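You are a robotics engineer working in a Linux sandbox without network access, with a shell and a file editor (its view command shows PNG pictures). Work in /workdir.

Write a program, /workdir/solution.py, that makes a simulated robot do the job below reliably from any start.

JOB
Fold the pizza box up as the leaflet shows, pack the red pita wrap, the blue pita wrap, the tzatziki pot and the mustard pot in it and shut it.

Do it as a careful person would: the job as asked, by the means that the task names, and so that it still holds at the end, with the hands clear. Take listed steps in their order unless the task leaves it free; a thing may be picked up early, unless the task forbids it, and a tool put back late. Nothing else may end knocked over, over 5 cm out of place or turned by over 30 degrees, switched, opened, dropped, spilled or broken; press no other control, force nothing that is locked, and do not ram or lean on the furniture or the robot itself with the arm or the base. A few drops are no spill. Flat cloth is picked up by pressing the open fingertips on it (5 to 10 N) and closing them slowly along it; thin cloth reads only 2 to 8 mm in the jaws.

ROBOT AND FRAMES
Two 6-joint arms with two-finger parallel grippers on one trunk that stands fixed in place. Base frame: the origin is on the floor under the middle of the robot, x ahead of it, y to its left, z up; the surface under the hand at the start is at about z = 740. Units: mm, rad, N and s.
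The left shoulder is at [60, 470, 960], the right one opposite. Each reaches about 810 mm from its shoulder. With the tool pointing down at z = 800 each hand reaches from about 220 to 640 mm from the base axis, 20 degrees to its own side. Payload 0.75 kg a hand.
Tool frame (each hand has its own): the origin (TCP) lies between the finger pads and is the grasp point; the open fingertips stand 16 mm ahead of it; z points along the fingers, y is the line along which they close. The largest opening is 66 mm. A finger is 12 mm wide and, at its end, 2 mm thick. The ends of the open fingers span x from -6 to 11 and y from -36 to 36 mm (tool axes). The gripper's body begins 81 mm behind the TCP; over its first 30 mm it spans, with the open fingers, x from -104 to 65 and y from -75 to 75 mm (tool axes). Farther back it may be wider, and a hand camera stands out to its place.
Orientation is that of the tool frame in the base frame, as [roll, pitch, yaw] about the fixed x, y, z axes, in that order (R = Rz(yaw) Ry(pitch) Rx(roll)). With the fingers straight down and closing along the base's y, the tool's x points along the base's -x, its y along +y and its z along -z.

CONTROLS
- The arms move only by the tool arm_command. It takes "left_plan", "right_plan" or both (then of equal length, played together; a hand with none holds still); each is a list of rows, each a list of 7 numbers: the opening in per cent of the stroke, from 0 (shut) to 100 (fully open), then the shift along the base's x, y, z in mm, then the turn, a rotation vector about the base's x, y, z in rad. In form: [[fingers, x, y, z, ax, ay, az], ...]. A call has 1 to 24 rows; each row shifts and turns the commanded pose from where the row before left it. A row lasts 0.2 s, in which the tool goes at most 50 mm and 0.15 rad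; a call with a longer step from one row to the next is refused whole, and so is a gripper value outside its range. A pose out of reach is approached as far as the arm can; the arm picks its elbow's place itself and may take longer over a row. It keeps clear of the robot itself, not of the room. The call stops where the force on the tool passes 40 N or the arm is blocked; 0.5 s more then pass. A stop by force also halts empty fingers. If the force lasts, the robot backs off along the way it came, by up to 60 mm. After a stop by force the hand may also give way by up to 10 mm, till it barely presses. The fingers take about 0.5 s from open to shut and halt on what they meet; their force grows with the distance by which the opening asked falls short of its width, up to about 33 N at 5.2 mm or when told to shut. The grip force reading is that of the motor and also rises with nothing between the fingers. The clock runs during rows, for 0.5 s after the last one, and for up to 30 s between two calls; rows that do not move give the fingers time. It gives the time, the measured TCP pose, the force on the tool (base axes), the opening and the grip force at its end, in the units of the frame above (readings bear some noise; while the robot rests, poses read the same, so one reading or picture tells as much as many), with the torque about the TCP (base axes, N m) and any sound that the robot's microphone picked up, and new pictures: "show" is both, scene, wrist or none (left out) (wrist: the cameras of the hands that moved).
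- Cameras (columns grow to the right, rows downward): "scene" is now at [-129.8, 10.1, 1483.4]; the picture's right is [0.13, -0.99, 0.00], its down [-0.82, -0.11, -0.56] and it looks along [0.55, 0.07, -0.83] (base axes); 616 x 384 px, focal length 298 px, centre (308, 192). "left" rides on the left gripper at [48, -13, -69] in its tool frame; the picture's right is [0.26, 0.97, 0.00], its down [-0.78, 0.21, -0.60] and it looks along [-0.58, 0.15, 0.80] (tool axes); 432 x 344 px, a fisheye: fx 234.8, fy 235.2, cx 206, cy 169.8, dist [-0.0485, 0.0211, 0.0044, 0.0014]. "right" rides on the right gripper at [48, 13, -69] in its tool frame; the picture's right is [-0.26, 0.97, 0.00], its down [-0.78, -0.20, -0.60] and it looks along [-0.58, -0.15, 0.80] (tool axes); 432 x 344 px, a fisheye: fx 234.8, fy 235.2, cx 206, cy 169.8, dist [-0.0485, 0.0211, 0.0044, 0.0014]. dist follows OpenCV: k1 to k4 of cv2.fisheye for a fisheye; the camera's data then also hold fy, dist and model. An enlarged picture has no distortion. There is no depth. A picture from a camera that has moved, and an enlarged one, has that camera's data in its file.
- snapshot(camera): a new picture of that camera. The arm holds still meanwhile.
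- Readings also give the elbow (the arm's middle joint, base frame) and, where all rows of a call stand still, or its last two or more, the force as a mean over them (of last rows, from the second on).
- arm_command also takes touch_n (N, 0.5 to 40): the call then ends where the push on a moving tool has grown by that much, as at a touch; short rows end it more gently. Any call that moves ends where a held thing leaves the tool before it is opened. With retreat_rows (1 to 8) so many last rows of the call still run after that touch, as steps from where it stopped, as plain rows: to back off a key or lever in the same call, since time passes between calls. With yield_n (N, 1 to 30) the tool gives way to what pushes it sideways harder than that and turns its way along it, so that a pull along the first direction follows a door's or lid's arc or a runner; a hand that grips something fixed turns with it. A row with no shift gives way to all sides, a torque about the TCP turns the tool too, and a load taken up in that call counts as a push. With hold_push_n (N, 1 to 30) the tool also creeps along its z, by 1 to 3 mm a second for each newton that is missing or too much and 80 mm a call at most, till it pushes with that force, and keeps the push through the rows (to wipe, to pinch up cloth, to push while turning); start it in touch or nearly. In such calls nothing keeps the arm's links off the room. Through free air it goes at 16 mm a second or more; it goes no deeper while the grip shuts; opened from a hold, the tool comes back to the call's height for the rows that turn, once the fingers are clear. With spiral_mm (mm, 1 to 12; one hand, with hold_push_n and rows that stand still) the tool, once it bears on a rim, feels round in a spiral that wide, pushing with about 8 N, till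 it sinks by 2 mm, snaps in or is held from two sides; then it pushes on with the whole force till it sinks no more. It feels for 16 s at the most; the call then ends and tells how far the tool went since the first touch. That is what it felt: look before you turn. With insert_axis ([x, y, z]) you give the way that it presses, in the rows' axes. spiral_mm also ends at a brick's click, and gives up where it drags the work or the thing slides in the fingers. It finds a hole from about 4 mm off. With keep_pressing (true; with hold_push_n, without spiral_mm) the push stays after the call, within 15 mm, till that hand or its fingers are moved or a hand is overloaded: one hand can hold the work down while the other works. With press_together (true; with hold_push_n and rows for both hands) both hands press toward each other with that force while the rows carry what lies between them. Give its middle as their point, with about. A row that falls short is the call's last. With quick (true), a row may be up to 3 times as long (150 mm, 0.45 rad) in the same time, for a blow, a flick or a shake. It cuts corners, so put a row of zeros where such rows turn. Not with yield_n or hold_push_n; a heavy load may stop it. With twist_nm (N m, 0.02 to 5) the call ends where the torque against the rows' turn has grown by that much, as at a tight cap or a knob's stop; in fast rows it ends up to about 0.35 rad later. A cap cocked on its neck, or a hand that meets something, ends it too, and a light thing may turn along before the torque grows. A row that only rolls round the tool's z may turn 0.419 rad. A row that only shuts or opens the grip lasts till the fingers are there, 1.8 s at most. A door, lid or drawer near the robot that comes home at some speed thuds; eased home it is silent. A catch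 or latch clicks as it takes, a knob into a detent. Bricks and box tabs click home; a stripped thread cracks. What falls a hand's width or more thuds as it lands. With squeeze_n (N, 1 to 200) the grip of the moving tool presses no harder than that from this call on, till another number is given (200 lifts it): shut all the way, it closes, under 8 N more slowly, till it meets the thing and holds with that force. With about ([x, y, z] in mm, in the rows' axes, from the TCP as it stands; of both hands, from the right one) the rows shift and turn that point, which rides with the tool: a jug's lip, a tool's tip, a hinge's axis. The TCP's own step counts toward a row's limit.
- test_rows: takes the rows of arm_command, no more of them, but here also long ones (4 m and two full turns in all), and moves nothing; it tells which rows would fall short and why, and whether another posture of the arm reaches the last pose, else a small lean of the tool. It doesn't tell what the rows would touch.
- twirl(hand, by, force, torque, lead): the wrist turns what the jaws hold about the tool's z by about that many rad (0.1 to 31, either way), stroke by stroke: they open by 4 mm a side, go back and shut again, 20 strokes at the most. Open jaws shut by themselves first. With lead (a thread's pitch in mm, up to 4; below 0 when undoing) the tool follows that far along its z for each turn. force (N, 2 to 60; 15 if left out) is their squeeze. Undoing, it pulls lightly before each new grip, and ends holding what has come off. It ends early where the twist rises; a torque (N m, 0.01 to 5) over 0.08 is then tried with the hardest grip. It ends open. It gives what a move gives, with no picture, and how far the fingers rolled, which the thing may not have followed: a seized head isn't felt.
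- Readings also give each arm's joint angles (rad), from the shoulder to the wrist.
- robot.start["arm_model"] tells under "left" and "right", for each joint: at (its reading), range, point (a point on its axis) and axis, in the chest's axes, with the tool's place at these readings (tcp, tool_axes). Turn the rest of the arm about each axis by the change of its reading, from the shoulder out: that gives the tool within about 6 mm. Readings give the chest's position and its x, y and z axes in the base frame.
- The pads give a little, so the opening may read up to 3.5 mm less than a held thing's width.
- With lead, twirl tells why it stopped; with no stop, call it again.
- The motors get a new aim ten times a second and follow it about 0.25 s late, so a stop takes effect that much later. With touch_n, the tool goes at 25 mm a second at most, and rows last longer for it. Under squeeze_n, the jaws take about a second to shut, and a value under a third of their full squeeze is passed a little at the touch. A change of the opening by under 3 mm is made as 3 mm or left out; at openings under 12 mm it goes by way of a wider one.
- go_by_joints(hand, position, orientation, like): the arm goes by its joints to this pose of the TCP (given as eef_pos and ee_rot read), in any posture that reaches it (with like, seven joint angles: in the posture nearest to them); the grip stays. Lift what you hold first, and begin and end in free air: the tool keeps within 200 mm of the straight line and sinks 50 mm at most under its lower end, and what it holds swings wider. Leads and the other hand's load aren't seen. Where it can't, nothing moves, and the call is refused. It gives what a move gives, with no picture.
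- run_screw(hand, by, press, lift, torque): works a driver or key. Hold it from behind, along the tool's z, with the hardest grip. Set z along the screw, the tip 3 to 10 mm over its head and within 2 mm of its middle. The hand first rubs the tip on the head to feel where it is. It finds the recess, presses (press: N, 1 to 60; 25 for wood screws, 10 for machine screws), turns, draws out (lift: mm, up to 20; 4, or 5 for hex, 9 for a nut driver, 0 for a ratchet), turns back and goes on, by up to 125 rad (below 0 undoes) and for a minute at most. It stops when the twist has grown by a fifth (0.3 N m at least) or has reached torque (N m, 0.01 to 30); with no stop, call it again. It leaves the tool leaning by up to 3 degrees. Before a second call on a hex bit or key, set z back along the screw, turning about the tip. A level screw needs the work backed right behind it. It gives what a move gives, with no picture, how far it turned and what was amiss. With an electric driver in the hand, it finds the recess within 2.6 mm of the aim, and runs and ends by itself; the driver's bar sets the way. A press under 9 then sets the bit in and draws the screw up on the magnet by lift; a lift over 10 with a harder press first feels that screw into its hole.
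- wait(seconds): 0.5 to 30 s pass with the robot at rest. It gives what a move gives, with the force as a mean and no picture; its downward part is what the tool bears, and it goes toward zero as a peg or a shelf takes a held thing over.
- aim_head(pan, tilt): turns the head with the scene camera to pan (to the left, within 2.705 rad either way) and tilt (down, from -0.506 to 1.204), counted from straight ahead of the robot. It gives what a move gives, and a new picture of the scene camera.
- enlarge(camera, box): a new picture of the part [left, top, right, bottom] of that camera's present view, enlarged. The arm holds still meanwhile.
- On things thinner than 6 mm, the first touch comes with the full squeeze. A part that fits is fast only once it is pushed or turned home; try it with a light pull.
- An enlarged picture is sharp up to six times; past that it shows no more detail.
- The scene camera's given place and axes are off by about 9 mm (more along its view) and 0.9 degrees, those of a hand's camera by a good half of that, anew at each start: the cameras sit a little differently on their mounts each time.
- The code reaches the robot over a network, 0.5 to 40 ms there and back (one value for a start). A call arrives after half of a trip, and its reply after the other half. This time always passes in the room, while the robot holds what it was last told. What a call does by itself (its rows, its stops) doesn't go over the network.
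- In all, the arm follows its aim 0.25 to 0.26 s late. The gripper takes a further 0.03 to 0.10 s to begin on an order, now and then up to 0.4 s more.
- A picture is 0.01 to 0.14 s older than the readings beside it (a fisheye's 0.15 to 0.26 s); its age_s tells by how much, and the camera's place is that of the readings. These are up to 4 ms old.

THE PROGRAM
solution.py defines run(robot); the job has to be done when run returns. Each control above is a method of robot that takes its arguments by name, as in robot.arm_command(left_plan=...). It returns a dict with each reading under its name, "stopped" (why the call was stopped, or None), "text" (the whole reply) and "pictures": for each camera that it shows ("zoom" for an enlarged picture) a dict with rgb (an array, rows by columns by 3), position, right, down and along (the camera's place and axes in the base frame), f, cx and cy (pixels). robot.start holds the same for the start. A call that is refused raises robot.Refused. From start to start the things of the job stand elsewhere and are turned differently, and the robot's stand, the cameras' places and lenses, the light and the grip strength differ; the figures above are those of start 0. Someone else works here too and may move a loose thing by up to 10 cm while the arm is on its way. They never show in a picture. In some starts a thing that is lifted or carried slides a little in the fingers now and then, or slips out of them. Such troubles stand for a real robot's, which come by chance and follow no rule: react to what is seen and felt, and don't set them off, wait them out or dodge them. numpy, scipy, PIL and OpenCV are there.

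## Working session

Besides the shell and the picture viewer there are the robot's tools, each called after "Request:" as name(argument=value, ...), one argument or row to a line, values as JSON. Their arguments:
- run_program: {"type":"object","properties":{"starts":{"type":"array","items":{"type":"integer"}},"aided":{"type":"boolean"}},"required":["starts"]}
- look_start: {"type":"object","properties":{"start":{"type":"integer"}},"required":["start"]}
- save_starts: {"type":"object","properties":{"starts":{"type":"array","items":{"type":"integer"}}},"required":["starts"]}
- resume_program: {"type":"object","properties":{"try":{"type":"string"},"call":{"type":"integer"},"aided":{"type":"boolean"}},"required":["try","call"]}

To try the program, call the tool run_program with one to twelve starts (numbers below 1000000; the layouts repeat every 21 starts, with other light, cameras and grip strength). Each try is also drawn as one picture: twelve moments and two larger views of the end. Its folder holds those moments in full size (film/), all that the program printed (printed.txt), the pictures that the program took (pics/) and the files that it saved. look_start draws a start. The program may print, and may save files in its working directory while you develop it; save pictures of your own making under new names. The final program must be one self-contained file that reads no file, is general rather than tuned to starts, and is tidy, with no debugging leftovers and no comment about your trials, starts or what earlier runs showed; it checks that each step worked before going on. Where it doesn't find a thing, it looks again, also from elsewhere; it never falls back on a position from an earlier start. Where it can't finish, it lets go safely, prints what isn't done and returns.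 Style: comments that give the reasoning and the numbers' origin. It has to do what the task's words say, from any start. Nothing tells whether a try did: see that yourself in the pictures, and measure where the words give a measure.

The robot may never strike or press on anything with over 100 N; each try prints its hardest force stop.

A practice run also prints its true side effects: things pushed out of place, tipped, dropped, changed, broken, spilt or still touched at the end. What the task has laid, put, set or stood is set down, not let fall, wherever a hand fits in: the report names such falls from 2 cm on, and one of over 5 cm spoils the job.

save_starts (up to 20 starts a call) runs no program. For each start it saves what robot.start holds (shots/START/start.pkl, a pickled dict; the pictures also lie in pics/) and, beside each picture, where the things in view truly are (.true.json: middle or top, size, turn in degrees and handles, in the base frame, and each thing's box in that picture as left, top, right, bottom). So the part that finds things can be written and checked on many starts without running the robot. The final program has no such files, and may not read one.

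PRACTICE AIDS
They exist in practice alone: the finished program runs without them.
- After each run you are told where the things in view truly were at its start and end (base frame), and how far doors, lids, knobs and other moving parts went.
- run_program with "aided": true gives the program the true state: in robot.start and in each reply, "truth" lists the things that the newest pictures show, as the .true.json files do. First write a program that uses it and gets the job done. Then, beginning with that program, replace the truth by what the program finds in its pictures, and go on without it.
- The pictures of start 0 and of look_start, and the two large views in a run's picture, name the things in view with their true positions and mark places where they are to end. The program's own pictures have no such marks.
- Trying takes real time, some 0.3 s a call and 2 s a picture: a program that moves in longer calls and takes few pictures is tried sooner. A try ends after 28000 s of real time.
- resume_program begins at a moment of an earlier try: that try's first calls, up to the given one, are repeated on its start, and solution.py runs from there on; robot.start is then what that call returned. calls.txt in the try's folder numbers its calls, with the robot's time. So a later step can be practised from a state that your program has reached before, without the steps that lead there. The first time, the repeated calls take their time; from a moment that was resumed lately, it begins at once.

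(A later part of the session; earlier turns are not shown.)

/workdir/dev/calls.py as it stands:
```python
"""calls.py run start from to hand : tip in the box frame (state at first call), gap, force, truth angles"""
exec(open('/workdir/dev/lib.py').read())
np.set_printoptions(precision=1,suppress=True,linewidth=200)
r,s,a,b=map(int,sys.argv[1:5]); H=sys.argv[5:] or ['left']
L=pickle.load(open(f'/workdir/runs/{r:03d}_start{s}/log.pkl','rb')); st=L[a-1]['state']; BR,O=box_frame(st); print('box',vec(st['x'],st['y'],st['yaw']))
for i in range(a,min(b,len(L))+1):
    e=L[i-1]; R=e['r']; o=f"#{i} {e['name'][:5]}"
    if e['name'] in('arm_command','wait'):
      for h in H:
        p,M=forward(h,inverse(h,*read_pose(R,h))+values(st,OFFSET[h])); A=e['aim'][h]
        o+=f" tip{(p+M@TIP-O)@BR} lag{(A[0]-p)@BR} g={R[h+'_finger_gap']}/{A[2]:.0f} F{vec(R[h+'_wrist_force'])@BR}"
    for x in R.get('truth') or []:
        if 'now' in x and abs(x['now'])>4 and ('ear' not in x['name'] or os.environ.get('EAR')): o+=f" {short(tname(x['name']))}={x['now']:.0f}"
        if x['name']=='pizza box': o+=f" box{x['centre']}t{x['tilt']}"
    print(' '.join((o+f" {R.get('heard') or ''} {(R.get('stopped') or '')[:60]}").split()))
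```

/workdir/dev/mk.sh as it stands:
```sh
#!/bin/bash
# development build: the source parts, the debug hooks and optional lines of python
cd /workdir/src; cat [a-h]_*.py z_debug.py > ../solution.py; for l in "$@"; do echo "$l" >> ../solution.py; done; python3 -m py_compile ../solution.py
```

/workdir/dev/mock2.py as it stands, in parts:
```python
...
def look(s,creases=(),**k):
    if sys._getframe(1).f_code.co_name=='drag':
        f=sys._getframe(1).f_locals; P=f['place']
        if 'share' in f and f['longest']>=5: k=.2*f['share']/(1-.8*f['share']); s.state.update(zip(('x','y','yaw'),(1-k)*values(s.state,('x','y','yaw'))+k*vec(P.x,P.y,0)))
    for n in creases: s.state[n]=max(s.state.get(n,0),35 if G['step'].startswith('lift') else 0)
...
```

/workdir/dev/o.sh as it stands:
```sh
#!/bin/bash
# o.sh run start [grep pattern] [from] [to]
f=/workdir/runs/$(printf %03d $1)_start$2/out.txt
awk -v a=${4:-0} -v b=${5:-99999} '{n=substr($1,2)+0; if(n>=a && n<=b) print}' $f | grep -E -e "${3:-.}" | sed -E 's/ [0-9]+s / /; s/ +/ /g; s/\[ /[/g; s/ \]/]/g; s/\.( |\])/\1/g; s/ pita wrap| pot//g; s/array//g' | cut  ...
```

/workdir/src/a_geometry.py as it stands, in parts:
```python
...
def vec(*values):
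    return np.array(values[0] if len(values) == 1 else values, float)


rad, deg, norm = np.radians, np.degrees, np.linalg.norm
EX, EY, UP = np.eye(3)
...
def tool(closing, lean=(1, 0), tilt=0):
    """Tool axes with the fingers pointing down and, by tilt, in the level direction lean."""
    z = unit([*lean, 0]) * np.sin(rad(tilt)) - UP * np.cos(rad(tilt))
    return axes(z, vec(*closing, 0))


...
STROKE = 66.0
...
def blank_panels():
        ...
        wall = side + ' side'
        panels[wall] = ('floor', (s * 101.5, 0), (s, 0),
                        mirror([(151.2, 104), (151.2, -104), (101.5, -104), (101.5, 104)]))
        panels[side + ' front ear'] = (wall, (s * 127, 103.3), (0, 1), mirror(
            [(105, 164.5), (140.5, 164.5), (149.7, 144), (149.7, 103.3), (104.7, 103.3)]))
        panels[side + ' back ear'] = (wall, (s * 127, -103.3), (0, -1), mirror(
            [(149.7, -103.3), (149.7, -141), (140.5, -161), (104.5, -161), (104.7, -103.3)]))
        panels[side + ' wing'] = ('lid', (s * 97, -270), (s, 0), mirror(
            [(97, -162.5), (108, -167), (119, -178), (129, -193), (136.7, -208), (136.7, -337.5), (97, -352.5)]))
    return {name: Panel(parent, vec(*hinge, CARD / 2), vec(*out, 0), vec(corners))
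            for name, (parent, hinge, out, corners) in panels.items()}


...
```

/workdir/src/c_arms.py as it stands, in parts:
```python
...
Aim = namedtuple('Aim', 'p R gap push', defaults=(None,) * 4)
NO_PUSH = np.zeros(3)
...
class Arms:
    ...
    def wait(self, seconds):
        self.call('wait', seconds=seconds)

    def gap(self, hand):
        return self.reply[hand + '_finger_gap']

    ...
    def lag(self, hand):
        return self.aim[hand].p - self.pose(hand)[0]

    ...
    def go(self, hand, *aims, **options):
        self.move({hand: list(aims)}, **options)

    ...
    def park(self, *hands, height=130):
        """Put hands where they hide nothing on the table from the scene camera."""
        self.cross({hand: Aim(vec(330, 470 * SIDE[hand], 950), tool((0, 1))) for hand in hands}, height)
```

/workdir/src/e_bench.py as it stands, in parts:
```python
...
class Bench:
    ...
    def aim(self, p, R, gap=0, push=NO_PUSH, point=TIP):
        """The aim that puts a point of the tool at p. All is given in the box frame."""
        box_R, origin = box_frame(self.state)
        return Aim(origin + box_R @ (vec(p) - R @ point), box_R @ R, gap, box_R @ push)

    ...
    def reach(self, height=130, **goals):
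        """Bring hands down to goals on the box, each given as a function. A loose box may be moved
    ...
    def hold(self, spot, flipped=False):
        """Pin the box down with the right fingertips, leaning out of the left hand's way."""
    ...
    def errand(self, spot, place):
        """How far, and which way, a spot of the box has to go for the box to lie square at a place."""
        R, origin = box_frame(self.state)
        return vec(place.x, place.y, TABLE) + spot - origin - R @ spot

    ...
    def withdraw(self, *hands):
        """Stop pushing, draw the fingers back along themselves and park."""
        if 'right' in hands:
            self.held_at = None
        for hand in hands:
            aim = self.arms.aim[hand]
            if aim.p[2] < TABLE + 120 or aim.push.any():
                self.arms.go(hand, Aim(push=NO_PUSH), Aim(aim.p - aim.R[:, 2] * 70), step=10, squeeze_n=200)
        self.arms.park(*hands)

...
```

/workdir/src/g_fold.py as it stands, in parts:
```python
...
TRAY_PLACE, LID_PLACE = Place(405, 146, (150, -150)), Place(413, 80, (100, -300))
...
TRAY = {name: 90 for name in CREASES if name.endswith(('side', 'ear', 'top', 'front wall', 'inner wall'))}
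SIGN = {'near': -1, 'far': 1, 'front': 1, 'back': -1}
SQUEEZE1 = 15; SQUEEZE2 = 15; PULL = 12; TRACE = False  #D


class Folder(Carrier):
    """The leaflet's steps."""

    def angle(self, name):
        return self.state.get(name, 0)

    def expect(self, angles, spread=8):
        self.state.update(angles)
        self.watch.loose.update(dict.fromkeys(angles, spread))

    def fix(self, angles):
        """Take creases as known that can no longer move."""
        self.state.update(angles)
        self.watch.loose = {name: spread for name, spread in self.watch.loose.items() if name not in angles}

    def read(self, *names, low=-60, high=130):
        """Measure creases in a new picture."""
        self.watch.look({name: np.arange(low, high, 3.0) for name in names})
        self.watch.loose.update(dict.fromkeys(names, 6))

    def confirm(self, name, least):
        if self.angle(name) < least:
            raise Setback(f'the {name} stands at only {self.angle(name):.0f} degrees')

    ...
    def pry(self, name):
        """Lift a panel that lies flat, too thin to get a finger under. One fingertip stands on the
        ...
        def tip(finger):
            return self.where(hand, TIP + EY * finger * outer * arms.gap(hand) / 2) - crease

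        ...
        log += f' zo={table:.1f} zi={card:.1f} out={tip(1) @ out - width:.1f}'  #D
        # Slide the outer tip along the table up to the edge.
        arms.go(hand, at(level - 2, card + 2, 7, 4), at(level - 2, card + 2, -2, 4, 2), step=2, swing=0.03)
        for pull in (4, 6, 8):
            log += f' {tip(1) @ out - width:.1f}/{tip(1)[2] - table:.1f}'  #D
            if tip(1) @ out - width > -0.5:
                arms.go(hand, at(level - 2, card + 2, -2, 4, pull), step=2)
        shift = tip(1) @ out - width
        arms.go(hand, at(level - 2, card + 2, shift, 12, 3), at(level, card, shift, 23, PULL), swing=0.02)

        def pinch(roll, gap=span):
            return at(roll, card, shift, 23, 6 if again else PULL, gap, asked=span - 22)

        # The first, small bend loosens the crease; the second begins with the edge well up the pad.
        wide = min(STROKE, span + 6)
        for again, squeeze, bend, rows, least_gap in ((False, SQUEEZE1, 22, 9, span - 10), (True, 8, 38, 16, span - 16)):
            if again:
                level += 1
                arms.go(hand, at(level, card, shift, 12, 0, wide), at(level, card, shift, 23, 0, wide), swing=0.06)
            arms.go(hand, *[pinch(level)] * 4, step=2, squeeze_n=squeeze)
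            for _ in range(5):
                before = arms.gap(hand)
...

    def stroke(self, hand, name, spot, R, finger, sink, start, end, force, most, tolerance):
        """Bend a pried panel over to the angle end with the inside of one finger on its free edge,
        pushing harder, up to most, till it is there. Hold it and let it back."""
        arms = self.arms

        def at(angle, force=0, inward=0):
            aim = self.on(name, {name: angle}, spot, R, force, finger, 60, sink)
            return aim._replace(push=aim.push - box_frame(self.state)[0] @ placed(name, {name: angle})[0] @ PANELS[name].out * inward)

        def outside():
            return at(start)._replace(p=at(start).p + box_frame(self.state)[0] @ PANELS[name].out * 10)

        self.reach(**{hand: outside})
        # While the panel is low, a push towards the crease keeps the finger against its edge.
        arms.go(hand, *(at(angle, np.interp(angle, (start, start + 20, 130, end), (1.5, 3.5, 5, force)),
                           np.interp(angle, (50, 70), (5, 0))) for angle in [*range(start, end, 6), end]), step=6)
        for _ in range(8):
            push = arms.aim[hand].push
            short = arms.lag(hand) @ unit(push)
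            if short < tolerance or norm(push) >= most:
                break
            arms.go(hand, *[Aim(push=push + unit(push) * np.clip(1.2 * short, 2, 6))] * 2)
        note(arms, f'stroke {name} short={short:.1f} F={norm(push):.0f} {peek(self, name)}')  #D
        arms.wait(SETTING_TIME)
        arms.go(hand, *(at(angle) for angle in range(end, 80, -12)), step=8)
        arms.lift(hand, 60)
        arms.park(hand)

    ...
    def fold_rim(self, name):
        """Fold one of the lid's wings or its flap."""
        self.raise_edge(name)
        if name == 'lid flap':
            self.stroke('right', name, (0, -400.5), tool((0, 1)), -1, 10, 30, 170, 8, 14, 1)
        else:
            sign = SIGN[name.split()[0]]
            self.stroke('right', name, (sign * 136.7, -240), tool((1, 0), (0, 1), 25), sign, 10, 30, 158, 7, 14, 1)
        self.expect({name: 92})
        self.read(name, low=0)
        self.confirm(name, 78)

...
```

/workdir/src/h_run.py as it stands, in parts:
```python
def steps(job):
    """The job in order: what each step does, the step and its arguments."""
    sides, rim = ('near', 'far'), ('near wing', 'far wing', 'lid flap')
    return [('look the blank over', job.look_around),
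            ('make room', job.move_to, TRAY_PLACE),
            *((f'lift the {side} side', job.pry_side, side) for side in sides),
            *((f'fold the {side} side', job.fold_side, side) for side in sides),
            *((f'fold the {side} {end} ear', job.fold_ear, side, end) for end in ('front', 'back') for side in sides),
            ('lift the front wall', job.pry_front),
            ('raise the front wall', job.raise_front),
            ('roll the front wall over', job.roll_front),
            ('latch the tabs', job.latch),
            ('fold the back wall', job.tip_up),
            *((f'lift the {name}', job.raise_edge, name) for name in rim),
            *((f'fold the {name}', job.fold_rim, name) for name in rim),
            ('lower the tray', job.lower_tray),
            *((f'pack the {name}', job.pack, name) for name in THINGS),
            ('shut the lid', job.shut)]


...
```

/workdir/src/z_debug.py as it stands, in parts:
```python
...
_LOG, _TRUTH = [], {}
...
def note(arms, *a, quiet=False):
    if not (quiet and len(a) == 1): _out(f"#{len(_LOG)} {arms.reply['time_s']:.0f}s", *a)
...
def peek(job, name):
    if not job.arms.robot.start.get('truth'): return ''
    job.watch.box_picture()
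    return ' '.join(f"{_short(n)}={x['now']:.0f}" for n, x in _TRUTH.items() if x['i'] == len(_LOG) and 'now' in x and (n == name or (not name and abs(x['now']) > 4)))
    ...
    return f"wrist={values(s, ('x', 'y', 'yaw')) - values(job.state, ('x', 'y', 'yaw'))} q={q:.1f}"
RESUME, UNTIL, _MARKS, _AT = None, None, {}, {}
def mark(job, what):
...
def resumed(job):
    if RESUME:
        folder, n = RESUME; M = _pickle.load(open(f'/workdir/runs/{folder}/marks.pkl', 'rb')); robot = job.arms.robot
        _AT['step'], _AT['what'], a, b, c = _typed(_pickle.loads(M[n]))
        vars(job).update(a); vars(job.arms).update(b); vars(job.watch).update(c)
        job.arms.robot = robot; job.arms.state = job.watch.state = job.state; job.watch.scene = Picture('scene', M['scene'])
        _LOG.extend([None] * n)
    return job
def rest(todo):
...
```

```bash
cd /workdir && python3 - <<'E'
import re
p='src/a_geometry.py'; s=open(p).read()
s=s.replace("(129, -193), (136.7, -208), (136.7, -337.5)","(130, -193), (138.2, -208), (138.2, -337.5)")
open(p,'w').write(s)

p='src/e_bench.py'; s=open(p).read()
s=s.replace("""        if 'right' in hands:
            self.held_at = None
        for hand in hands:""","""        if ('left' if self.held_at == 'left' else 'right') in hands:
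            self.held_at = None
        for hand in hands:""")
open(p,'w').write(s)

p='src/g_fold.py'; s=open(p).read()
s=s.replace("SQUEEZE1 = 15; SQUEEZE2 = 15; PULL = 12; TRACE = False  #D\n","")
s=s.replace("at(level, card, shift, 23, PULL), swing=0.02)","at(level, card, shift, 23, 12), swing=0.02)")
s=s.replace("6 if again else PULL, gap","6 if again else 12, gap")
a=s.index("        # The first, small bend loosens"); b=s.index("    def stroke(")
s=s[:a]+'''        # At first the edge sits on the very end of the pad and creeps off it, so the first bend is
        # small and brief. It leaves the edge some mm up, for a second bend with a safer hold.
        wide = min(STROKE, span + 6)
        bends = [(False, 15, 22, 9, span - 10, 1), (True, 8, 38, 16, span - 16, 3)]
        for again, squeeze, bend, rows, least_gap, time in bends[name in self.loosened:]:
            if again:
                level += 1
                arms.go(hand, at(level, card, shift, 12, 0, wide), at(level, card, shift, 23, 0, wide), swing=0.06)
            arms.go(hand, *[pinch(level)] * 4, step=2, squeeze_n=squeeze)
            for _ in range(5):
                before = arms.gap(hand)
                arms.wait(0.5)
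                if before - arms.gap(hand) < 0.3:
                    break
            log += f' | seat d={-tip(-1) @ out:.0f} g={arms.gap(hand)}'  #D
            for _ in range(0 if again else 4):
                # Both tips have to be down, or the outer one slips over the edge.
                outer_up, inner_up = tip(1)[2] - table, tip(-1)[2] - card
                log += f' {outer_up:.1f}/{inner_up:.1f}'  #D
                if outer_up < 0.15 and inner_up < 0.25:
                    break
                level -= np.clip(1.3 * deg((outer_up - inner_up) / span), -0.7, 0.7)
                arms.go(hand, pinch(level), pinch(level))
            arms.go(hand, *(pinch(roll, span - again * roll / 6) for roll in np.linspace(level, bend, rows + 1)[1:]), swing=0.07)
            holds = arms.gap(hand) > least_gap
            log += f' [{bend}: g={arms.gap(hand)} d={-tip(-1) @ out:.0f}'  #D
            if holds:
                arms.wait(time)
            log += f' {arms.gap(hand)}]'  #D
            # The inner tip stays where it is while the jaws open.
            gaps = [*np.arange(arms.gap(hand) + 4, wide - 2, 5), wide]
            arms.go(hand, Aim(push=-8 * UP), *(at(bend, card, shift, 8, 0, gap) for gap in gaps))
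            log += ' ' + peek(self, name)  #D
            if not holds:
                self.loosened.discard(name)
                break
            self.loosened.add(name)
        note(arms, log)  #D
        arms.go(hand, *(at(roll, card + dz, 0, gap=STROKE) for roll, dz in ((bend, 0), (bend, 10), (0.6 * bend, 50))),
                squeeze_n=200)
        arms.park(hand)
        self.expect({name: 25 * holds})
        self.read(name, low=0, high=60)

    def raise_edge(self, name, least=18):
        for _ in range(3):
            if self.angle(name) < least:
                if self.angle('tipped'):
                    self.square_lid()
                self.pry(name)
        self.confirm(name, least)

    def square_lid(self):
        """Work on the wings swings the lid about the pinned tray, in the end out of the arm's reach.
        A fingertip against the end of the flap swings it back."""
        def at(x, z, push=NO_PUSH):
            return self.aim((np.sign(way) * (x - 91), -368, z), tool((1, 0)), 0, push)

        self.watch.look()
        way = self.errand(-368 * EY, LID_PLACE)[0]
        if abs(way) > SQUARE:
            self.reach(right=lambda: at(-12, 8))
            self.arms.go('right', at(-12, 0, -4 * UP), at(abs(way), 0, 4 * (np.sign(way) * EX - UP)), step=4)
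            self.withdraw('right')
            self.watch.look()

'''+s[b:]
s=s.replace('''    """The leaflet's steps."""

''','''    """The leaflet's steps."""

    def __init__(self, robot):
        super().__init__(robot)
        self.loosened = set()   # panels that have had their first bend

''')
s=s.replace('''        self.raise_edge(name)
        if name == 'lid flap':''','''        self.raise_edge(name)
        self.square_lid()
        if name == 'lid flap':''')
s=s.replace("SIGN = {'near': -1, 'far': 1, 'front': 1, 'back': -1}\n","SIGN = {'near': -1, 'far': 1, 'front': 1, 'back': -1}\nSQUARE = 16  #D\n")
open(p,'w').write(s)
p='src/h_run.py'; s=open(p).read()
s=s.replace("('near wing', 'far wing', 'lid flap')","('far wing', 'near wing', 'lid flap')")
open(p,'w').write(s)
p='src/z_debug.py'; s=open(p).read()
s=s.replace("        _LOG.extend([None] * n)","        _LOG.extend([None] * n)\n        if FROM: _AT['step'] = _AT['what'] = FROM").replace("RESUME, UNTIL, _MARKS, _AT = None, None, {}, {}","RESUME, UNTIL, FROM, _MARKS, _AT = None, None, None, {}, {}")
open(p,'w').write(s)
E
bash dev/mk.sh "RESUME=('062_start0',522); FROM='lift the far wing'; SQUARE=8"; sed -n '/def pry(/,/The first\|At first/p' src/g_fold.py | tail -8
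```

```text
                arms.go(hand, at(level - 2, card + 2, -2, 4, pull), step=2)
        shift = tip(1) @ out - width
        arms.go(hand, at(level - 2, card + 2, shift, 12, 3), at(level, card, shift, 23, 12), swing=0.02)

        def pinch(roll, gap=span):
            return at(roll, card, shift, 23, 6 if again else 12, gap, asked=span - 22)

        # At first the edge sits on the very end of the pad and creeps off it, so the first bend is
```

Request:
resume_program(
  try="062_start0",
  call=522,
  aided=true,
)

```text
start 0: the program ran to its end; ended at 975 s after 57 calls; force stops 4, the hardest at 40 N; side effects: pita box front is still touched; pita box flap is still touched; picture: runs/065_start0/film.png
truly, at the start (base frame, mm): pizza box middle [401.0, 93.0, 741.0], turned 143.0 degrees; red pita wrap middle [251.0, 479.0, 757.0], turned -18.0 degrees; pizza box inside top [400.0, 91.0, 743.0], turned 143.0 degrees; blue pita wrap middle [415.0, -390.0, 757.0], turned 120.0 degrees; tzatziki pot middle [436.0, 506.0, 756.0], turned -3.0 degrees; mustard pot middle [263.0, -275.0, 756.0], turned -131.0 degrees; pizza box inner wall middle [514.0, 241.0, 741.0], turned to 0.0 degrees (shut 90.0, open 0.0); pizza box wall top middle [497.0, 219.0, 741.0], turned to 0.0 degrees (shut 90.0, open 0.0); pizza box right front ear middle [381.0, 274.0, 741.0], turned to 0.0 degrees (shut 90.0, open 0.0); pizza box back wall middle [322.0, -12.0, 741.0], turned to -0.0 degrees (shut 90.0, open 0.0); pizza box front wall middle [481.0, 197.0, 741.0], turned to -0.0 degrees (shut 90.0, open 0.0); pizza box left back ear middle [423.0, -88.0, 741.0], turned to 0.0 degrees (shut 90.0, open 0.0); pizza box lid middle [246.0, -113.0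, 741.0], turned to -0.0 degrees (shut 90.0, open 0.0); pizza box left lid wing middle [337.0, -186.0, 741.0], turned to 0.0 degrees (shut 90.0, open 0.0); pizza box left side middle [502.0, 16.0, 741.0], turned to 0.0 degrees (shut 90.0, open 0.0); pizza box right back ear middle [222.0, 64.0, 741.0], turned to 0.0 degrees (shut 90.0, open 0.0)
truly, at the end (base frame, mm): pizza box middle [406.0, -6.0, 847.0], turned 179.0 degrees; red pita wrap middle [251.0, 479.0, 757.0], turned -18.0 degrees; pizza box inside top [406.0, -7.0, 846.0], turned 179.0 degrees; blue pita wrap middle [415.0, -390.0, 757.0], turned 120.0 degrees; tzatziki pot middle [440.0, 552.0, 756.0], turned -16.0 degrees; mustard pot middle [288.0, -391.0, 756.0], turned 83.0 degrees; pizza box front wall middle [405.0, -18.0, 956.0], turned to 90.5 degrees (shut 90.0, open 0.0); pizza box wall top middle [405.0, -43.0, 955.0], turned to 80.8 degrees (shut 90.0, open 0.0); pizza box lid flap middle [400.0, -290.0, 742.0], turned to 0.3 degrees (shut 90.0, open 0.0); pizza box right lid wing middle [286.0, -169.0, 742.0], turned to 0.1 degrees (shut 90.0, open 0.0); pizza box lid middle [402.0, -169.0, 741.0], turned to -0.0 degrees (shut 90.0, open 0.0); pizza box right side middle [304.0, -28.0, 850.0], turned to 89.9 degrees (shut 90.0, open 0.0); pizza box left side middle [507.0, -32.0, 850.0], turned to 89.9 degrees (shut 90.0, open 0.0); pizza box back wall middle [405.0, -43.0, 741.0], turned to 83.4 degrees (shut 90.0, open 0.0); pizza box left lid wing middle [515.0, -174.0, 752.0], turned to 32.2 degrees (shut 90.0, open 0.0); pizza box left back ear middle [479.0, -44.0, 747.0], turned to 89.2 degrees (shut 90.0, open 0.0)
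truly, parts that move: pizza box inner wall turns from 90 (shut) to 0 (open) degrees: 0 at the start, 0 to 0 on the way, 0 at the end; pizza box wall top turns from 90 (shut) to 0 (open) degrees: 0 at the start, 0 to 80.8 on the way, 80.8 at the end; pizza box right front ear turns from 90 (shut) to 0 (open) degrees: 0 at the start, 0 to 0 on the way, 0 at the end; pizza box back wall turns from 90 (shut) to 0 (open) degrees: -0 at the start, -0 to 87.9 on the way, 83.4 at the end; pizza box front wall turns from 90 (shut) to 0 (open) degrees: -0 at the start, -0 to 90.6 on the way, 90.5 at the end; pizza box left back ear turns from 90 (shut) to 0 (open) degrees: 0 at the start, 0 to 89.5 on the way, 89.2 at the end; pizza box lid turns from 90 (shut) to 0 (open) degrees: -0 at the start, -0.2 to -0 on the way, -0 at the end; pizza box left lid wing turns from 90 (shut) to 0 (open) degrees: 0 at the start, 0 to 61.3 on the way, 32.2 at the end
lift the near wing: stopped in row 8 (right hand): the force on the tool passed its limit at 40 N (the readings are from after the stop); the commanded pose is now the measured one
lift the near wing: stopped in row 9 (right hand): the force on the tool passed its limit at 40 N (the readings are from after the stop); the commanded pose is now the measured one
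lift the near wing: stopped in row 8 (right hand): the force on the tool passed its limit at 40 N (the readings are from after the stop); the commanded pose is now the measured one
lift the near wing: stopped in row 8 (right hand): the force on the tool passed its limit at 40 N (the readings are from after the stop); the commanded pose is now the measured one
Not done: lift the near wing, lift the lid flap, fold the far wing, fold the near wing, fold the lid flap, lower the tray, pack the red pita wrap, pack the blue pita wrap, pack the tzatziki pot, pack the mustard pot, shut the lid
```

```bash
cd /workdir && dev/o.sh 65 0; python3 dev/calls.py 65 0 546 560 right
```

```text
#522 == lift the far wing
#523 look [414.6 79.7 -0.7] q=0.95 
#547 pry far wing wrist=[-2 -0.5 0.3] q=0.8 zo=1.9 zi=4.3 out=5.5 0.5/0.4 0.3/0.4 0.2/0.4 | seat d=14 g=52.5 0.1/0.2 [22: g=50.2 d=15 50.2] Fwing=13 | seat d=13 g=46.5 [38: g=41.6 d=14 41.6] Fwing=32
#550 look! [416.1 82.8 -2.4] q=0.93 Fwing=39/32
#550 == lift the near wing
#551 look [416.1 82.8 -2.4] q=0.93 
#555 STOP stopped in row 8 (right hand): the force on the tool passed its limit at 40 N (the readings are from after the stop); the commanded pose is now the me
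#555 SETBACK lift the near wing stopped in row 8 (right hand): the force on the tool passed its limit at 40 N (the readings are from after the stop); the commanded pose is now the measured one
#558 == lift the near wing
#559 look [416 83.1 -2.4] q=0.94 
#563 STOP stopped in row 9 (right hand): the force on the tool passed its limit at 40 N (the readings are from after the stop); the commanded pose is now the me
#563 SETBACK lift the near wing stopped in row 9 (right hand): the force on the tool passed its limit at 40 N (the readings are from after the stop); the commanded pose is now the measured one
#566 == lift the near wing
#567 look [414.3 84.4 -1.7] q=0.94 
#571 STOP stopped in row 8 (right hand): the force on the tool passed its limit at 40 N (the readings are from after the stop); the commanded pose is now the me
#571 SETBACK lift the near wing stopped in row 8 (right hand): the force on the tool passed its limit at 40 N (the readings are from after the stop); the commanded pose is now the measured one
#574 == lift the near wing
#575 look [413 84.8 -1.4] q=0.91 
#579 STOP stopped in row 8 (right hand): the force on the tool passed its limit at 40 N (the readings are from after the stop); the commanded pose is now the me
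#579 SETBACK lift the near wing stopped in row 8 (right hand): the force on the tool passed its limit at 40 N (the readings are from after the stop); the commanded pose is now the measured one
box [414.6  79.7  -0.7]
#546 arm_c tip[ 106.3 -292. 23.6] lag[ 1.8 1.9 -1.5] g=57.1/58 F[-1.1 -2.9 4.5] box[406.0, -16.0, 848.0]t88 Fwall=91 Wtop=81 Fwing=32 Nside=90 Fside=90 Bwall=88
#547 enlar box[406.0, -16.0, 848.0]t88 Fwall=91 Wtop=81 Fwing=32 Nside=90 Fside=90 Bwall=88
#548 arm_c tip[ 113.8 -290.8 62.1] lag[1.6 0.8 5.1] g=66.0/66 F[-3.1 -1.6 -0.4] box[406.0, -16.0, 848.0]t88 Fwall=91 Wtop=81 Fwing=32 Nside=90 Fside=90 Bwall=88
#549 arm_c tip[ -80.2 -549.3 193. ] lag[-0.1 -1.4 1. ] g=66.0/66 F[4.1 0.8 0.4] box[406.0, -16.0, 848.0]t88 Fwall=91 Wtop=81 Nside=90 Fside=90 Bwall=88 Fwing=32
#550 enlar box[406.0, -16.0, 848.0]t88 Fwall=91 Wtop=81 Nside=90 Fside=90 Bwall=88 Fwing=32
#551 enlar box[406.0, -16.0, 848.0]t88 Fwall=91 Wtop=81 Nside=90 Fside=90 Bwall=88 Fwing=32
#552 arm_c tip[-113.3 -362.3 110.9] lag[0.5 0.7 3.1] g=0.0/0 F[-2.6 -2.3 0.2] box[406.0, -16.0, 848.0]t88 Fwall=91 Wtop=81 Nside=90 Fside=90 Bwall=88
#553 arm_c tip[-113.4 -360. 22. ] lag[ 0.6 -1.5 1. ] g=0.0/0 F[-0. 1.5 2.2] box[406.0, -16.0, 848.0]t88 Fwall=91 Wtop=81 Nside=90 Fside=90 Bwall=88
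#554 arm_c tip[-112.8 -361. 7.7] lag[ 0.1 -0.6 0.3] g=0.0/0 F[0.6 1.4 2.5] box[406.0, -16.0, 848.0]t88 Fwall=91 Wtop=81 Nside=90 Fside=90 Bwall=88
#555 arm_c tip[-109.1 -363. 1.5] lag[20.2 0.4 -1.5] g=0.0/0 F[1.5 0.4 7.9] box[406.0, -16.0, 848.0]t88 Fwall=90 Wtop=81 Nside=90 Fside=90 Bwall=88 stopped in row 8 (right hand): the force on the tool passed
#556 arm_c tip[-109. -363. 1.5] lag[ 0. -0. -0.] g=0.0/0 F[2.9 0.2 7.1] box[406.0, -13.0, 848.0]t86 Fwall=91 Wtop=81 Nside=90 Fside=90 Bwall=87
#557 arm_c tip[-106.3 -361.3 73.6] lag[-0.8 -0.3 -2.2] g=0.0/0 F[ 0.6 -0.1 -3.6] box[406.0, -13.0, 848.0]t86 Fwall=91 Wtop=81 Nside=90 Fside=90 Bwall=87
#558 arm_c tip[ -80.8 -547.1 197.1] lag[ 0.3 -3.4 -3.1] g=0.0/0 F[ 0.5 0.2 -3.6] box[406.0, -13.0, 848.0]t86 Fwall=91 Wtop=81 Nside=90 Fside=90 Bwall=86 Fwing=32
#559 enlar box[406.0, -13.0, 848.0]t86 Fwall=91 Wtop=81 Nside=90 Fside=90 Bwall=86 Fwing=32
#560 arm_c tip[-110.2 -360.4 118.3] lag[-2.4 -0.7 -4.3] g=0.0/0 F[-3.1 -2.7 0.5] box[406.0, -13.0, 848.0]t86 Fwall=91 Wtop=81 Nside=90 Fside=90 Bwall=86
```

```bash
cd /workdir && python3 - <<'E'
p='src/g_fold.py'; s=open(p).read()
a=s.index("    def square_lid("); b=s.index("    def stroke(")
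s=s[:a]+'''    def square_lid(self):
        """Work on the wings swings the lid about the pinned tray, in the end out of the arm's reach.
        A finger against the end of the pried flap swings it back."""
        def at(x):
            return self.aim((np.sign(way) * (x - 90), -381, 6), tool((1, 0)))

        self.watch.look()
        way = self.errand(-381 * EY, LID_PLACE)[0]
        if abs(way) > SQUARE:
            self.reach(right=lambda: at(-12))
            self.arms.go('right', at(abs(way) + 2), step=4)
            note(self.arms, 'square', way, self.arms.lag('right'), vec(self.arms.reply['right_wrist_force']))  #D
            self.withdraw('right')
            self.watch.look()

'''+s[b:]
s=s.replace("""                if self.angle('tipped'):
                    self.square_lid()""","""                if name.endswith('wing'):
                    self.square_lid()""")
s=s.replace("""        self.square_lid()
        if name == 'lid flap':
            self.stroke('right', name, (0, -400.5), tool((0, 1)), -1, 10, 30, 170, 8, 14, 1)
        else:
""","""        if name == 'lid flap':
            self.stroke('right', name, (0, -400.5), tool((0, 1)), -1, 10, 30, 170, 8, 14, 1)
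        else:
            self.square_lid()
""")
open(p,'w').write(s)
p='src/h_run.py'; s=open(p).read()
s=s.replace("""job.raise_edge, name) for name in rim),""","""job.raise_edge, name) for name in ('lid flap', *wings)),""")
s=s.replace("""job.fold_rim, name) for name in rim),""","""job.fold_rim, name) for name in (*wings, 'lid flap')),""")
s=s.replace("sides, rim = ('near', 'far'), ('far wing', 'near wing', 'lid flap')","sides, wings = ('near', 'far'), ('far wing', 'near wing')")
open(p,'w').write(s)
E
bash dev/mk.sh "RESUME=('062_start0',522); FROM='lift the lid flap'; SQUARE=8"
```

```text
(no output)
```

Request:
resume_program(
  try="062_start0",
  call=522,
  aided=true,
)

```text
start 0: the program ran to its end; ended at 1401 s after 291 calls; force stops 0; side effects: none; picture: runs/066_start0/film.png
truly, at the start (base frame, mm): pizza box middle [401.0, 93.0, 741.0], turned 143.0 degrees; red pita wrap middle [251.0, 479.0, 757.0], turned -18.0 degrees; pizza box inside top [400.0, 91.0, 743.0], turned 143.0 degrees; blue pita wrap middle [415.0, -390.0, 757.0], turned 120.0 degrees; tzatziki pot middle [436.0, 506.0, 756.0], turned -3.0 degrees; mustard pot middle [263.0, -275.0, 756.0], turned -131.0 degrees; pizza box inner wall middle [514.0, 241.0, 741.0], turned to 0.0 degrees (shut 90.0, open 0.0); pizza box wall top middle [497.0, 219.0, 741.0], turned to 0.0 degrees (shut 90.0, open 0.0); pizza box right front ear middle [381.0, 274.0, 741.0], turned to 0.0 degrees (shut 90.0, open 0.0); pizza box back wall middle [322.0, -12.0, 741.0], turned to -0.0 degrees (shut 90.0, open 0.0); pizza box front wall middle [481.0, 197.0, 741.0], turned to -0.0 degrees (shut 90.0, open 0.0); pizza box left back ear middle [423.0, -88.0, 741.0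], turned to 0.0 degrees (shut 90.0, open 0.0); pizza box lid middle [246.0, -113.0, 741.0], turned to -0.0 degrees (shut 90.0, open 0.0); pizza box left lid wing middle [337.0, -186.0, 741.0], turned to 0.0 degrees (shut 90.0, open 0.0); pizza box left side middle [502.0, 16.0, 741.0], turned to 0.0 degrees (shut 90.0, open 0.0); pizza box right back ear middle [222.0, 64.0, 741.0], turned to 0.0 degrees (shut 90.0, open 0.0)
truly, at the end (base frame, mm): pizza box middle [328.0, 374.0, 741.0], turned -179.0 degrees; red pita wrap middle [377.0, 369.0, 760.0], turned -178.0 degrees; pizza box inside top [329.0, 372.0, 743.0], turned -179.0 degrees; blue pita wrap middle [274.0, 370.0, 760.0], turned -179.0 degrees; tzatziki pot middle [328.0, 406.0, 759.0], turned -111.0 degrees; mustard pot middle [330.0, 328.0, 759.0], turned -76.0 degrees; pizza box left back ear middle [404.0, 270.0, 766.0], turned to 87.8 degrees (shut 90.0, open 0.0); pizza box back wall middle [330.0, 243.0, 747.0], turned to 13.2 degrees (shut 90.0, open 0.0); pizza box right back ear middle [256.0, 268.0, 766.0], turned to 86.4 degrees (shut 90.0, open 0.0); pizza box lid middle [331.0, 145.0, 822.0], turned to 29.8 degrees (shut 90.0, open 0.0); pizza box left lid wing middle [430.0, 157.0, 838.0], turned to 86.3 degrees (shut 90.0, open 0.0); pizza box left side middle [430.0, 375.0, 766.0], turned to 89.8 degrees (shut 90.0, open 0.0); pizza box right lid wing middle [236.0, 154.0, 838.0], turned to 95.4 degrees (shut 90.0, open 0.0); pizza box right side middle [227.0, 372.0, 766.0], turned to 89.7 degrees (shut 90.0, open 0.0); pizza box lid flap middle [332.0, 69.0, 911.0], turned to 42.6 degrees (shut 90.0, open 0.0); pizza box wall top middle [327.0, 477.0, 791.0], turned to 81.5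 degrees (shut 90.0, open 0.0)
truly, parts that move: pizza box inner wall turns from 90 (shut) to 0 (open) degrees: 0 at the start, 0 to 98.7 on the way, 97.6 at the end; pizza box wall top turns from 90 (shut) to 0 (open) degrees: 0 at the start, 0 to 82.1 on the way, 81.5 at the end; pizza box right front ear turns from 90 (shut) to 0 (open) degrees: 0 at the start, 0 to 89.6 on the way, 89.6 at the end; pizza box back wall turns from 90 (shut) to 0 (open) degrees: -0 at the start, -0 to 91.4 on the way, 13.2 at the end; pizza box front wall turns from 90 (shut) to 0 (open) degrees: -0 at the start, -0 to 90.6 on the way, 89.5 at the end; pizza box left back ear turns from 90 (shut) to 0 (open) degrees: 0 at the start, 0 to 90.1 on the way, 87.8 at the end; pizza box lid turns from 90 (shut) to 0 (open) degrees: -0 at the start, -2.5 to 90 on the way, 29.8 at the end; pizza box left lid wing turns from 90 (shut) to 0 (open) degrees: 0 at the start, 0 to 155.7 on the way, 86.3 at the end
shut the lid: the lid stands at only 52 degrees
shut the lid: the box is not to be seen as expected
shut the lid: the box is not to be seen as expected
shut the lid: the box is not to be seen as expected
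Not done: shut the lid
```

```bash
cd /workdir && dev/o.sh 66 0 
```

```text
#522 == lift the lid flap
#544 pry lid flap wrist=[0.6 1.2 0.1] q=1.0 zo=1.5 zi=4.2 out=8.4 7.9/-0.1 -1.1/0.6 -1.1/0.6 | seat d=14 g=54.5 -0.0/-0.0 [22: g=51.8 d=14 50.8] Lflap=13 | seat d=11 g=47.2 [38: g=41.2 d=10 41.2] Lflap=32
#547 look! [412.1 83.4 0.2] q=0.90 Lflap=35/32
#547 == lift the far wing
#548 look [411.9 83.4 0.2] q=0.92 
#570 pry far wing wrist=[-1.4 0 0.2] q=0.8 zo=2.2 zi=4.4 out=5.4 0.5/-0.1 -1.7/-0.0 -1.7/-0.0 | seat d=17 g=51.8 -0.4/-0.1 [22: g=49.8 d=19 49.8] Fwing=12 | seat d=16 g=46.2 [38: g=41.6 d=16 40.9] Fwing=30
#573 look! [415.3 88.9 -2.5] q=0.92 Fwing=38/30
#573 == lift the near wing
#574 look [414.6 89.4 -2.4] q=0.94 Fwing=40/30
#578 square 14.2 [5.2 0.9 1.8] [-9 -3.6 5.2]
#581 look [412.1 93.5 -0.2] q=0.96 
#605 pry near wing wrist=[1.7 1 -0.2] q=0.8 zo=1.4 zi=4.1 out=7.7 4.2/-0.0 0.9/-0.1 0.8/-0.2 | seat d=14 g=52.1 -0.1/-0.1 [22: g=49.8 d=15 49.8] Nwing=13 | seat d=12 g=47.9 [38: g=41.6 d=11 41.6] Nwing=33
#608 look! [410.6 95.7 0.9] q=0.94 Nwing=29/33
#608 == fold the far wing
#609 look [410.4 95.7 1] q=0.92 
#614 stroke far wing short=0.5 F=7 Fwing=150
#619 look! [411.8 95 -1.4] q=0.94 Fwing=85/91
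#619 == fold the near wing
#620 look [411 95.1 -1.3] q=0.91 
#623 landed ('right', ([2.2, 3 , 0.9]))
#624 square 10.4 [3.7 -0.2 0.6] [-10.7 -3 5.7]
#627 look [408.1 97.4 0.6] q=0.95 
#632 stroke near wing short=-1.3 F=7 Nwing=159
#637 look! [408.7 97.1 0.6] q=0.80 Nwing=97/96
#637 == fold the lid flap
#643 stroke lid flap short=-0.8 F=8 Lflap=172
#648 look! [408.5 97.1 0.7] q=0.81 Lflap=99/103
#648 == lower the tray
#656 lowered Fwall=90 Wtop=81 Lflap=103 Fwing=91 Nwing=96 Bwall=24 NBear=86 FBear=87 Iwall=98
#659 look! [408.5 97.1 0.7] q=0.23 [10.5 47.1 -1.3] Bwall=20/30 Lflap=99/87
#661 look! [404.2 45.5 2.1] q=0.80 [6.2 -4.5 0.1] Bwall=29/30 Lflap=100/87 Fwing=82/91
#661 == pack the red
#662 look [403.2 45.3 2.1] q=0.90 [5.2 -4.7 0.1] Lflap=100/87
#664 find red [258.5 479.5 72.2] 1.0 err [7.5 0.5] 0 z=757.0 tilt=0
#667 wrist red left (0, 15) 107.3 [2 -3.5 -1] 1.0 err [9.5 -3] -1 z=757.0 tilt=0
#672 grip 40.9 [1.4 0.9 0.8]
#674 grip 40.9 [0.8 -2.2 1.5]
#675 look [402.3 45.2 2.2] q=0.83 [4.3 -4.8 0.2] Lflap=100/87
#678 grip 40.9 [0.2 1 -1]
#683 look [402.5 45.1 2.2] q=0.91 [4.5 -4.9 0.2] Lflap=101/87
#685 find red [454.3 42 272.4] 1.0 err [7.3 -5] -1 z=760.0 tilt=0
#685 == pack the blue
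#686 look [402.7 45.2 2.2] q=0.91 [4.7 -4.8 0.2] Lflap=101/87
#688 find blue [418.8 -393.3 209.1] 1.0 err [3.8 -3.3] -1 z=757.0 tilt=0
#692 wrist blue right (5, 0) 177.3 [-2.1 -0.8 1] 1.0 err [1.7 -4.1] 0 z=757.0 tilt=0
#697 grip 38.6 [2.6 2.3 2.3]
#698 grip 38.6 [3.3 2.6 0.9]
#699 look [402.9 42.6 2] q=0.63 [4.9 -7.4 -0]
#702 grip 38.6 [0.2 -0 0.7]
#707 look [404.9 42.2 2] q=0.79 [6.9 -7.8 -0] Lflap=96/87
#709 find blue [355.2 42.3 273.3] 1.0 err [11.2 -2.7] 1 z=760.0 tilt=0
#709 == pack the tzatziki
#710 look [404.6 42.1 2] q=0.78 [6.6 -7.9 0] Lflap=96/87
#712 find tzatziki [447.4 550.3 21.7] 1.0 err [7.4 -1.7] 0 z=756.0 tilt=0
#715 wrist tzatziki left (0, 0) 224.1 [1.4 -0 -8] 1.0 err [8.8 -1.7] 0 z=756.0 tilt=0
#720 grip 49.5 [0.7 0.1 1.2]
#721 grip 49.5 [2.1 -2.5 3]
#722 look [405 42.2 1.8] q=0.74 [7 -7.8 -0.2] Lflap=96/87
#725 grip 49.5 [1.2 -0.1 0.7]
#731 look [404.6 42.1 2] q=0.78 [6.6 -7.9 0] Lflap=96/87 Fwing=82/91
#733 find tzatziki [407.4 79.1 5.6] 1.0 err [10.4 -3.9] 0 z=759.0 tilt=0
#733 == pack the mustard
#734 look [405.1 42.1 1.9] q=0.78 [7.1 -7.9 -0.1] Lflap=96/87 Fwing=82/91
#736 find mustard [290.6 -394.5 10.5] 1.0 err [2.6 -3.5] 0 z=756.0 tilt=0
#739 wrist mustard right (5, 0) 215.0 [0.4 -0.7 8.4] 1.0 err [2.9 -4.1] 0 z=756.0 tilt=0
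#744 grip 49.2 [1.9 1.4 1]
#747 grip 49.2 [-0.2 2.2 1.9]
#748 look [404.3 41.2 2.1] q=0.61 [6.3 -8.8 0.1] Fwing=81/91
#751 grip 49.2 [0.1 -0.6 -0.7]
#757 look [405 40.8 2] q=0.77 [7 -9.2 -0] Lflap=96/87 Nwing=105/96
#759 find mustard [409.7 -5.2 17.2] 0.9 err [10.7 -4.2] 0 z=759.0 tilt=0
#759 == shut the lid
#761 look [405.3 40.8 1.9] q=0.74 [7.3 -9.2 -0.1] Lflap=97/87 Nwing=106/96
#765 wall grip 8.6
#766 look [406.4 33.8 1.7] q=0.70 [8.4 -10.2 -0.3] Lflap=96/87 Nwing=107/96
#774 lid 120 Fwall=90 Wtop=82 Lflap=87 Nside=90 Fside=90 lid=27 Fwing=91 Nwing=96 Bwall=90 Iwall=99
#778 lid 145 [-0.7 3.6 2.2] Fwall=90 Wtop=81 Lflap=84 Nside=90 Fside=90 lid=54 Fwing=91 Nwing=96 Bwall=90 Iwall=98
#780 lid 162 [-0.7 2.6 2.7] Fwall=90 Wtop=81 Lflap=84 Nside=90 Fside=90 lid=72 Fwing=91 Nwing=96 Bwall=90 Iwall=98
#782 lid 172 [-4.2 0.9 -11.7] Fwall=90 Wtop=81 Lflap=83 Nside=90 Fside=90 lid=78 Fwing=91 Nwing=96 Bwall=90 Iwall=98
#784 lid 180 [-8.7 -4.6 -35.7] Fwall=89 Wtop=81 Lflap=82 Nside=90 Fside=90 lid=78 Fwing=91 Nwing=96 Bwall=90 Iwall=98
#786 lid pressed [3.8 73.1 62.3] Fwall=90 Wtop=81 Lflap=9 Nside=90 Fside=90 lid=90 Fwing=91 Nwing=96 Bwall=89 Iwall=98
#792 look! [405.7 43.1 1.4] q=0.74 [3.7 -10.9 -0.6] lid=52 Lflap=90/34
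#792 END Fwall=90 Wtop=81 Lflap=34 Iwall=98
#792 SETBACK shut the lid the lid stands at only 52 degrees
#793 == shut the lid
#795 look [407.3 36.9 1.2] q=0.78 [4.3 -14.1 0.2] Fwall=77/90 Bwall=85/72 lid=45/58 Lflap=90/61
#799 wall grip 8.6
#800 look [407.3 36.9 1.2] q=0.15 [2.3 -3.1 0.2] Fwall=77/90 Bwall=85/52 lid=45/56
#802 look [372 0 -26.8] q=0.10 [-33 -40 -27.8] Fwall=77/90 Bwall=85/52 lid=45/56
#802 SETBACK shut the lid the box is not to be seen as expected
#804 == shut the lid
#805 HEARD thud
#806 look [372 0 -26.8] q=0.01 [44 -374 -27.8] Bwall=85/12 lid=45/24 Lflap=90/43
#808 look [315 183 -26.8] q=0.15 [-13 -191 -27.8] Bwall=85/12 lid=45/24 Lflap=90/43
#808 SETBACK shut the lid the box is not to be seen as expected
#809 == shut the lid
#811 look [315 183 -26.8] q=0.09 [-13 -191 -27.8] Bwall=85/13 lid=45/30 Lflap=90/43
#813 look [333 216 -34.8] q=0.18 [5 -158 -35.8] Bwall=85/13 lid=45/30 Lflap=90/43
#813 SETBACK shut the lid the box is not to be seen as expected
```

View /workdir/runs/066_start0/film.png

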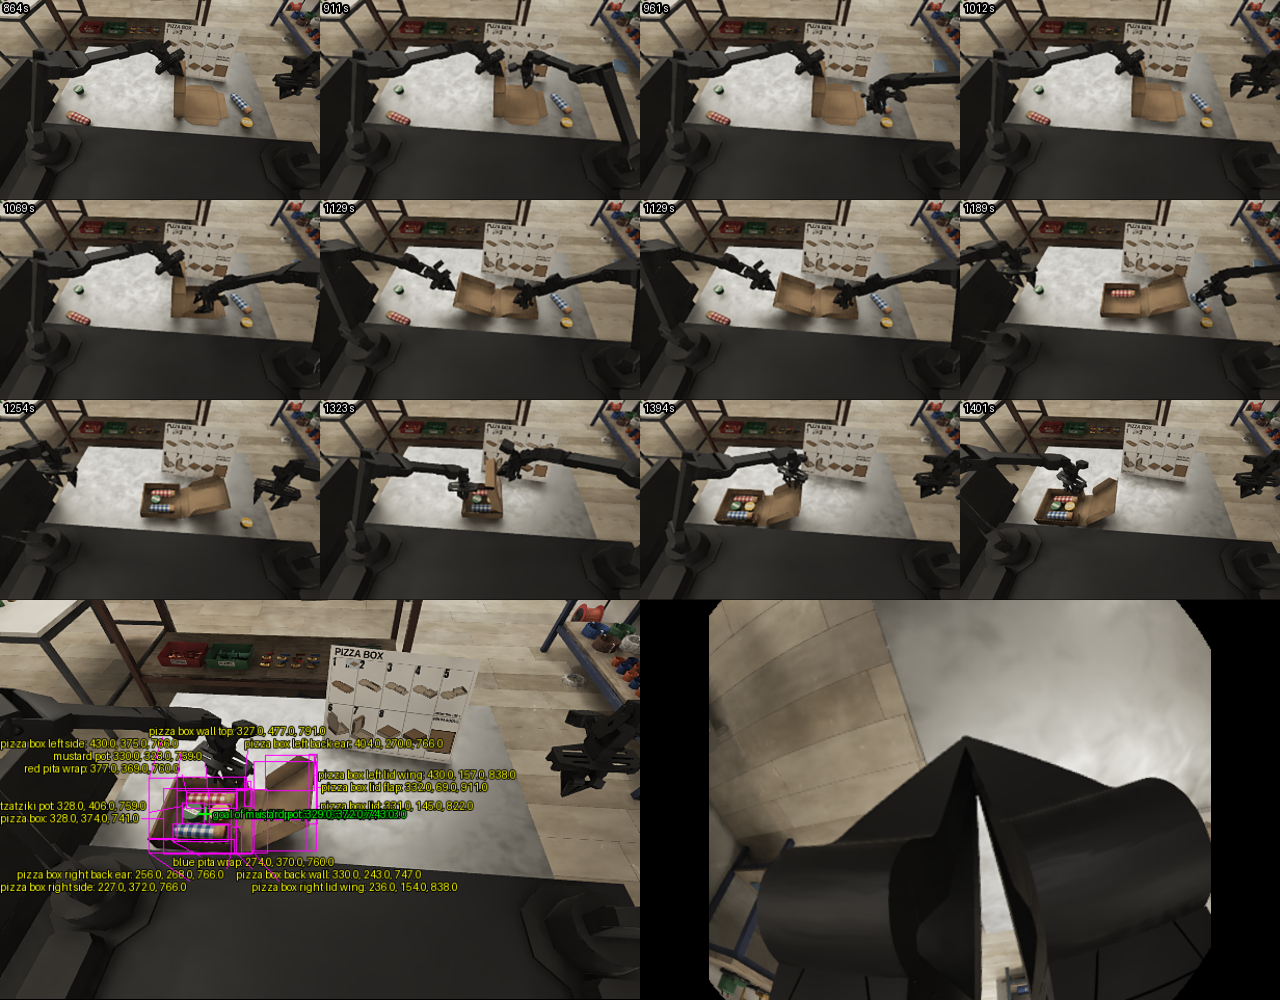

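```bash
cd /workdir && python3 dev/calls.py 66 0 655 661 right | cut -c1-230; cat dev/see.py; python3 dev/see.py 66 0 662 699 734 766; grep -n "lower\|def close\|def shut" dev/box.py | head
```

```text
box [408.5  97.1   0.7]
#655 arm_c tip[ -0. -230.4 8.6] lag[ 0. 0.5 -2.5] g=0.0/0 F[ 4.8 4.5 12.6] box[403.0, 91.0, 785.0]t24 Fwall=90 Nwing=96 Fwing=91 Bwall=24 Wtop=81 Lflap=103 Nside=90
#656 enlar box[403.0, 91.0, 785.0]t24 Fwall=90 Iwall=98 Nwing=96 Fwing=91 Bwall=24 Wtop=81 Lflap=103
#657 arm_c tip[ 0.1 -231. 74.3] lag[-0.2 1. 1.8] g=0.0/0 F[-0.6 -0.3 -3. ] box[402.0, 94.0, 741.0]t0 Wtop=81 Fwall=90 Iwall=98 Nwing=96 Fwing=91 Lflap=94 Bwall=26
#658 arm_c tip[ -87.5 -565.5 194.6] lag[ 0. -0.5 -0.6] g=0.0/0 F[ 2.4 -0.1 -1.3] box[398.0, 50.0, 741.0]t0 Lflap=87 Nwing=96 Fwing=91 Wtop=81 Fwall=90 Iwall=98 Bwall=30
#659 enlar box[398.0, 50.0, 741.0]t0 Lflap=87 Nwing=96 Fwing=91 Wtop=81 Fwall=90 Iwall=98 Bwall=30
#660 enlar box[398.0, 50.0, 741.0]t0 Lflap=87 Nwing=96 Fwing=91 Wtop=81 Fwall=90 Iwall=98 Bwall=30
#661 enlar box[398.0, 50.0, 741.0]t0 Lflap=87 Nwing=96 Fwing=91 Wtop=81 Fwall=90 Iwall=98 Bwall=30
"""see.py run start call... : zoom pictures of these calls with the outline of the state that followed"""
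exec(open('/workdir/dev/lib.py').read())
r,s=map(int,sys.argv[1:3]); L=pickle.load(open(f'/workdir/runs/{r:03d}_start{s}/log.pkl','rb')); ims=[]
for a in sys.argv[3:]:
    n=int(a.rstrip('r')); e=L[n-1]; k,d=next(iter(e['r']['pictures'].items())); st=L[min(n,len(L)-1)]['state']
    P=Picture('scene' if k in('zoom','scene') else k,d,next(x['r'] for x in L[n-1::-1] if x and 'left_eef_pos' in x['r']))
    ims.append(d['rgb'] if a.endswith('r') else overlay(P,st))
montage(ims,2 if len(ims)>1 else 1)
```

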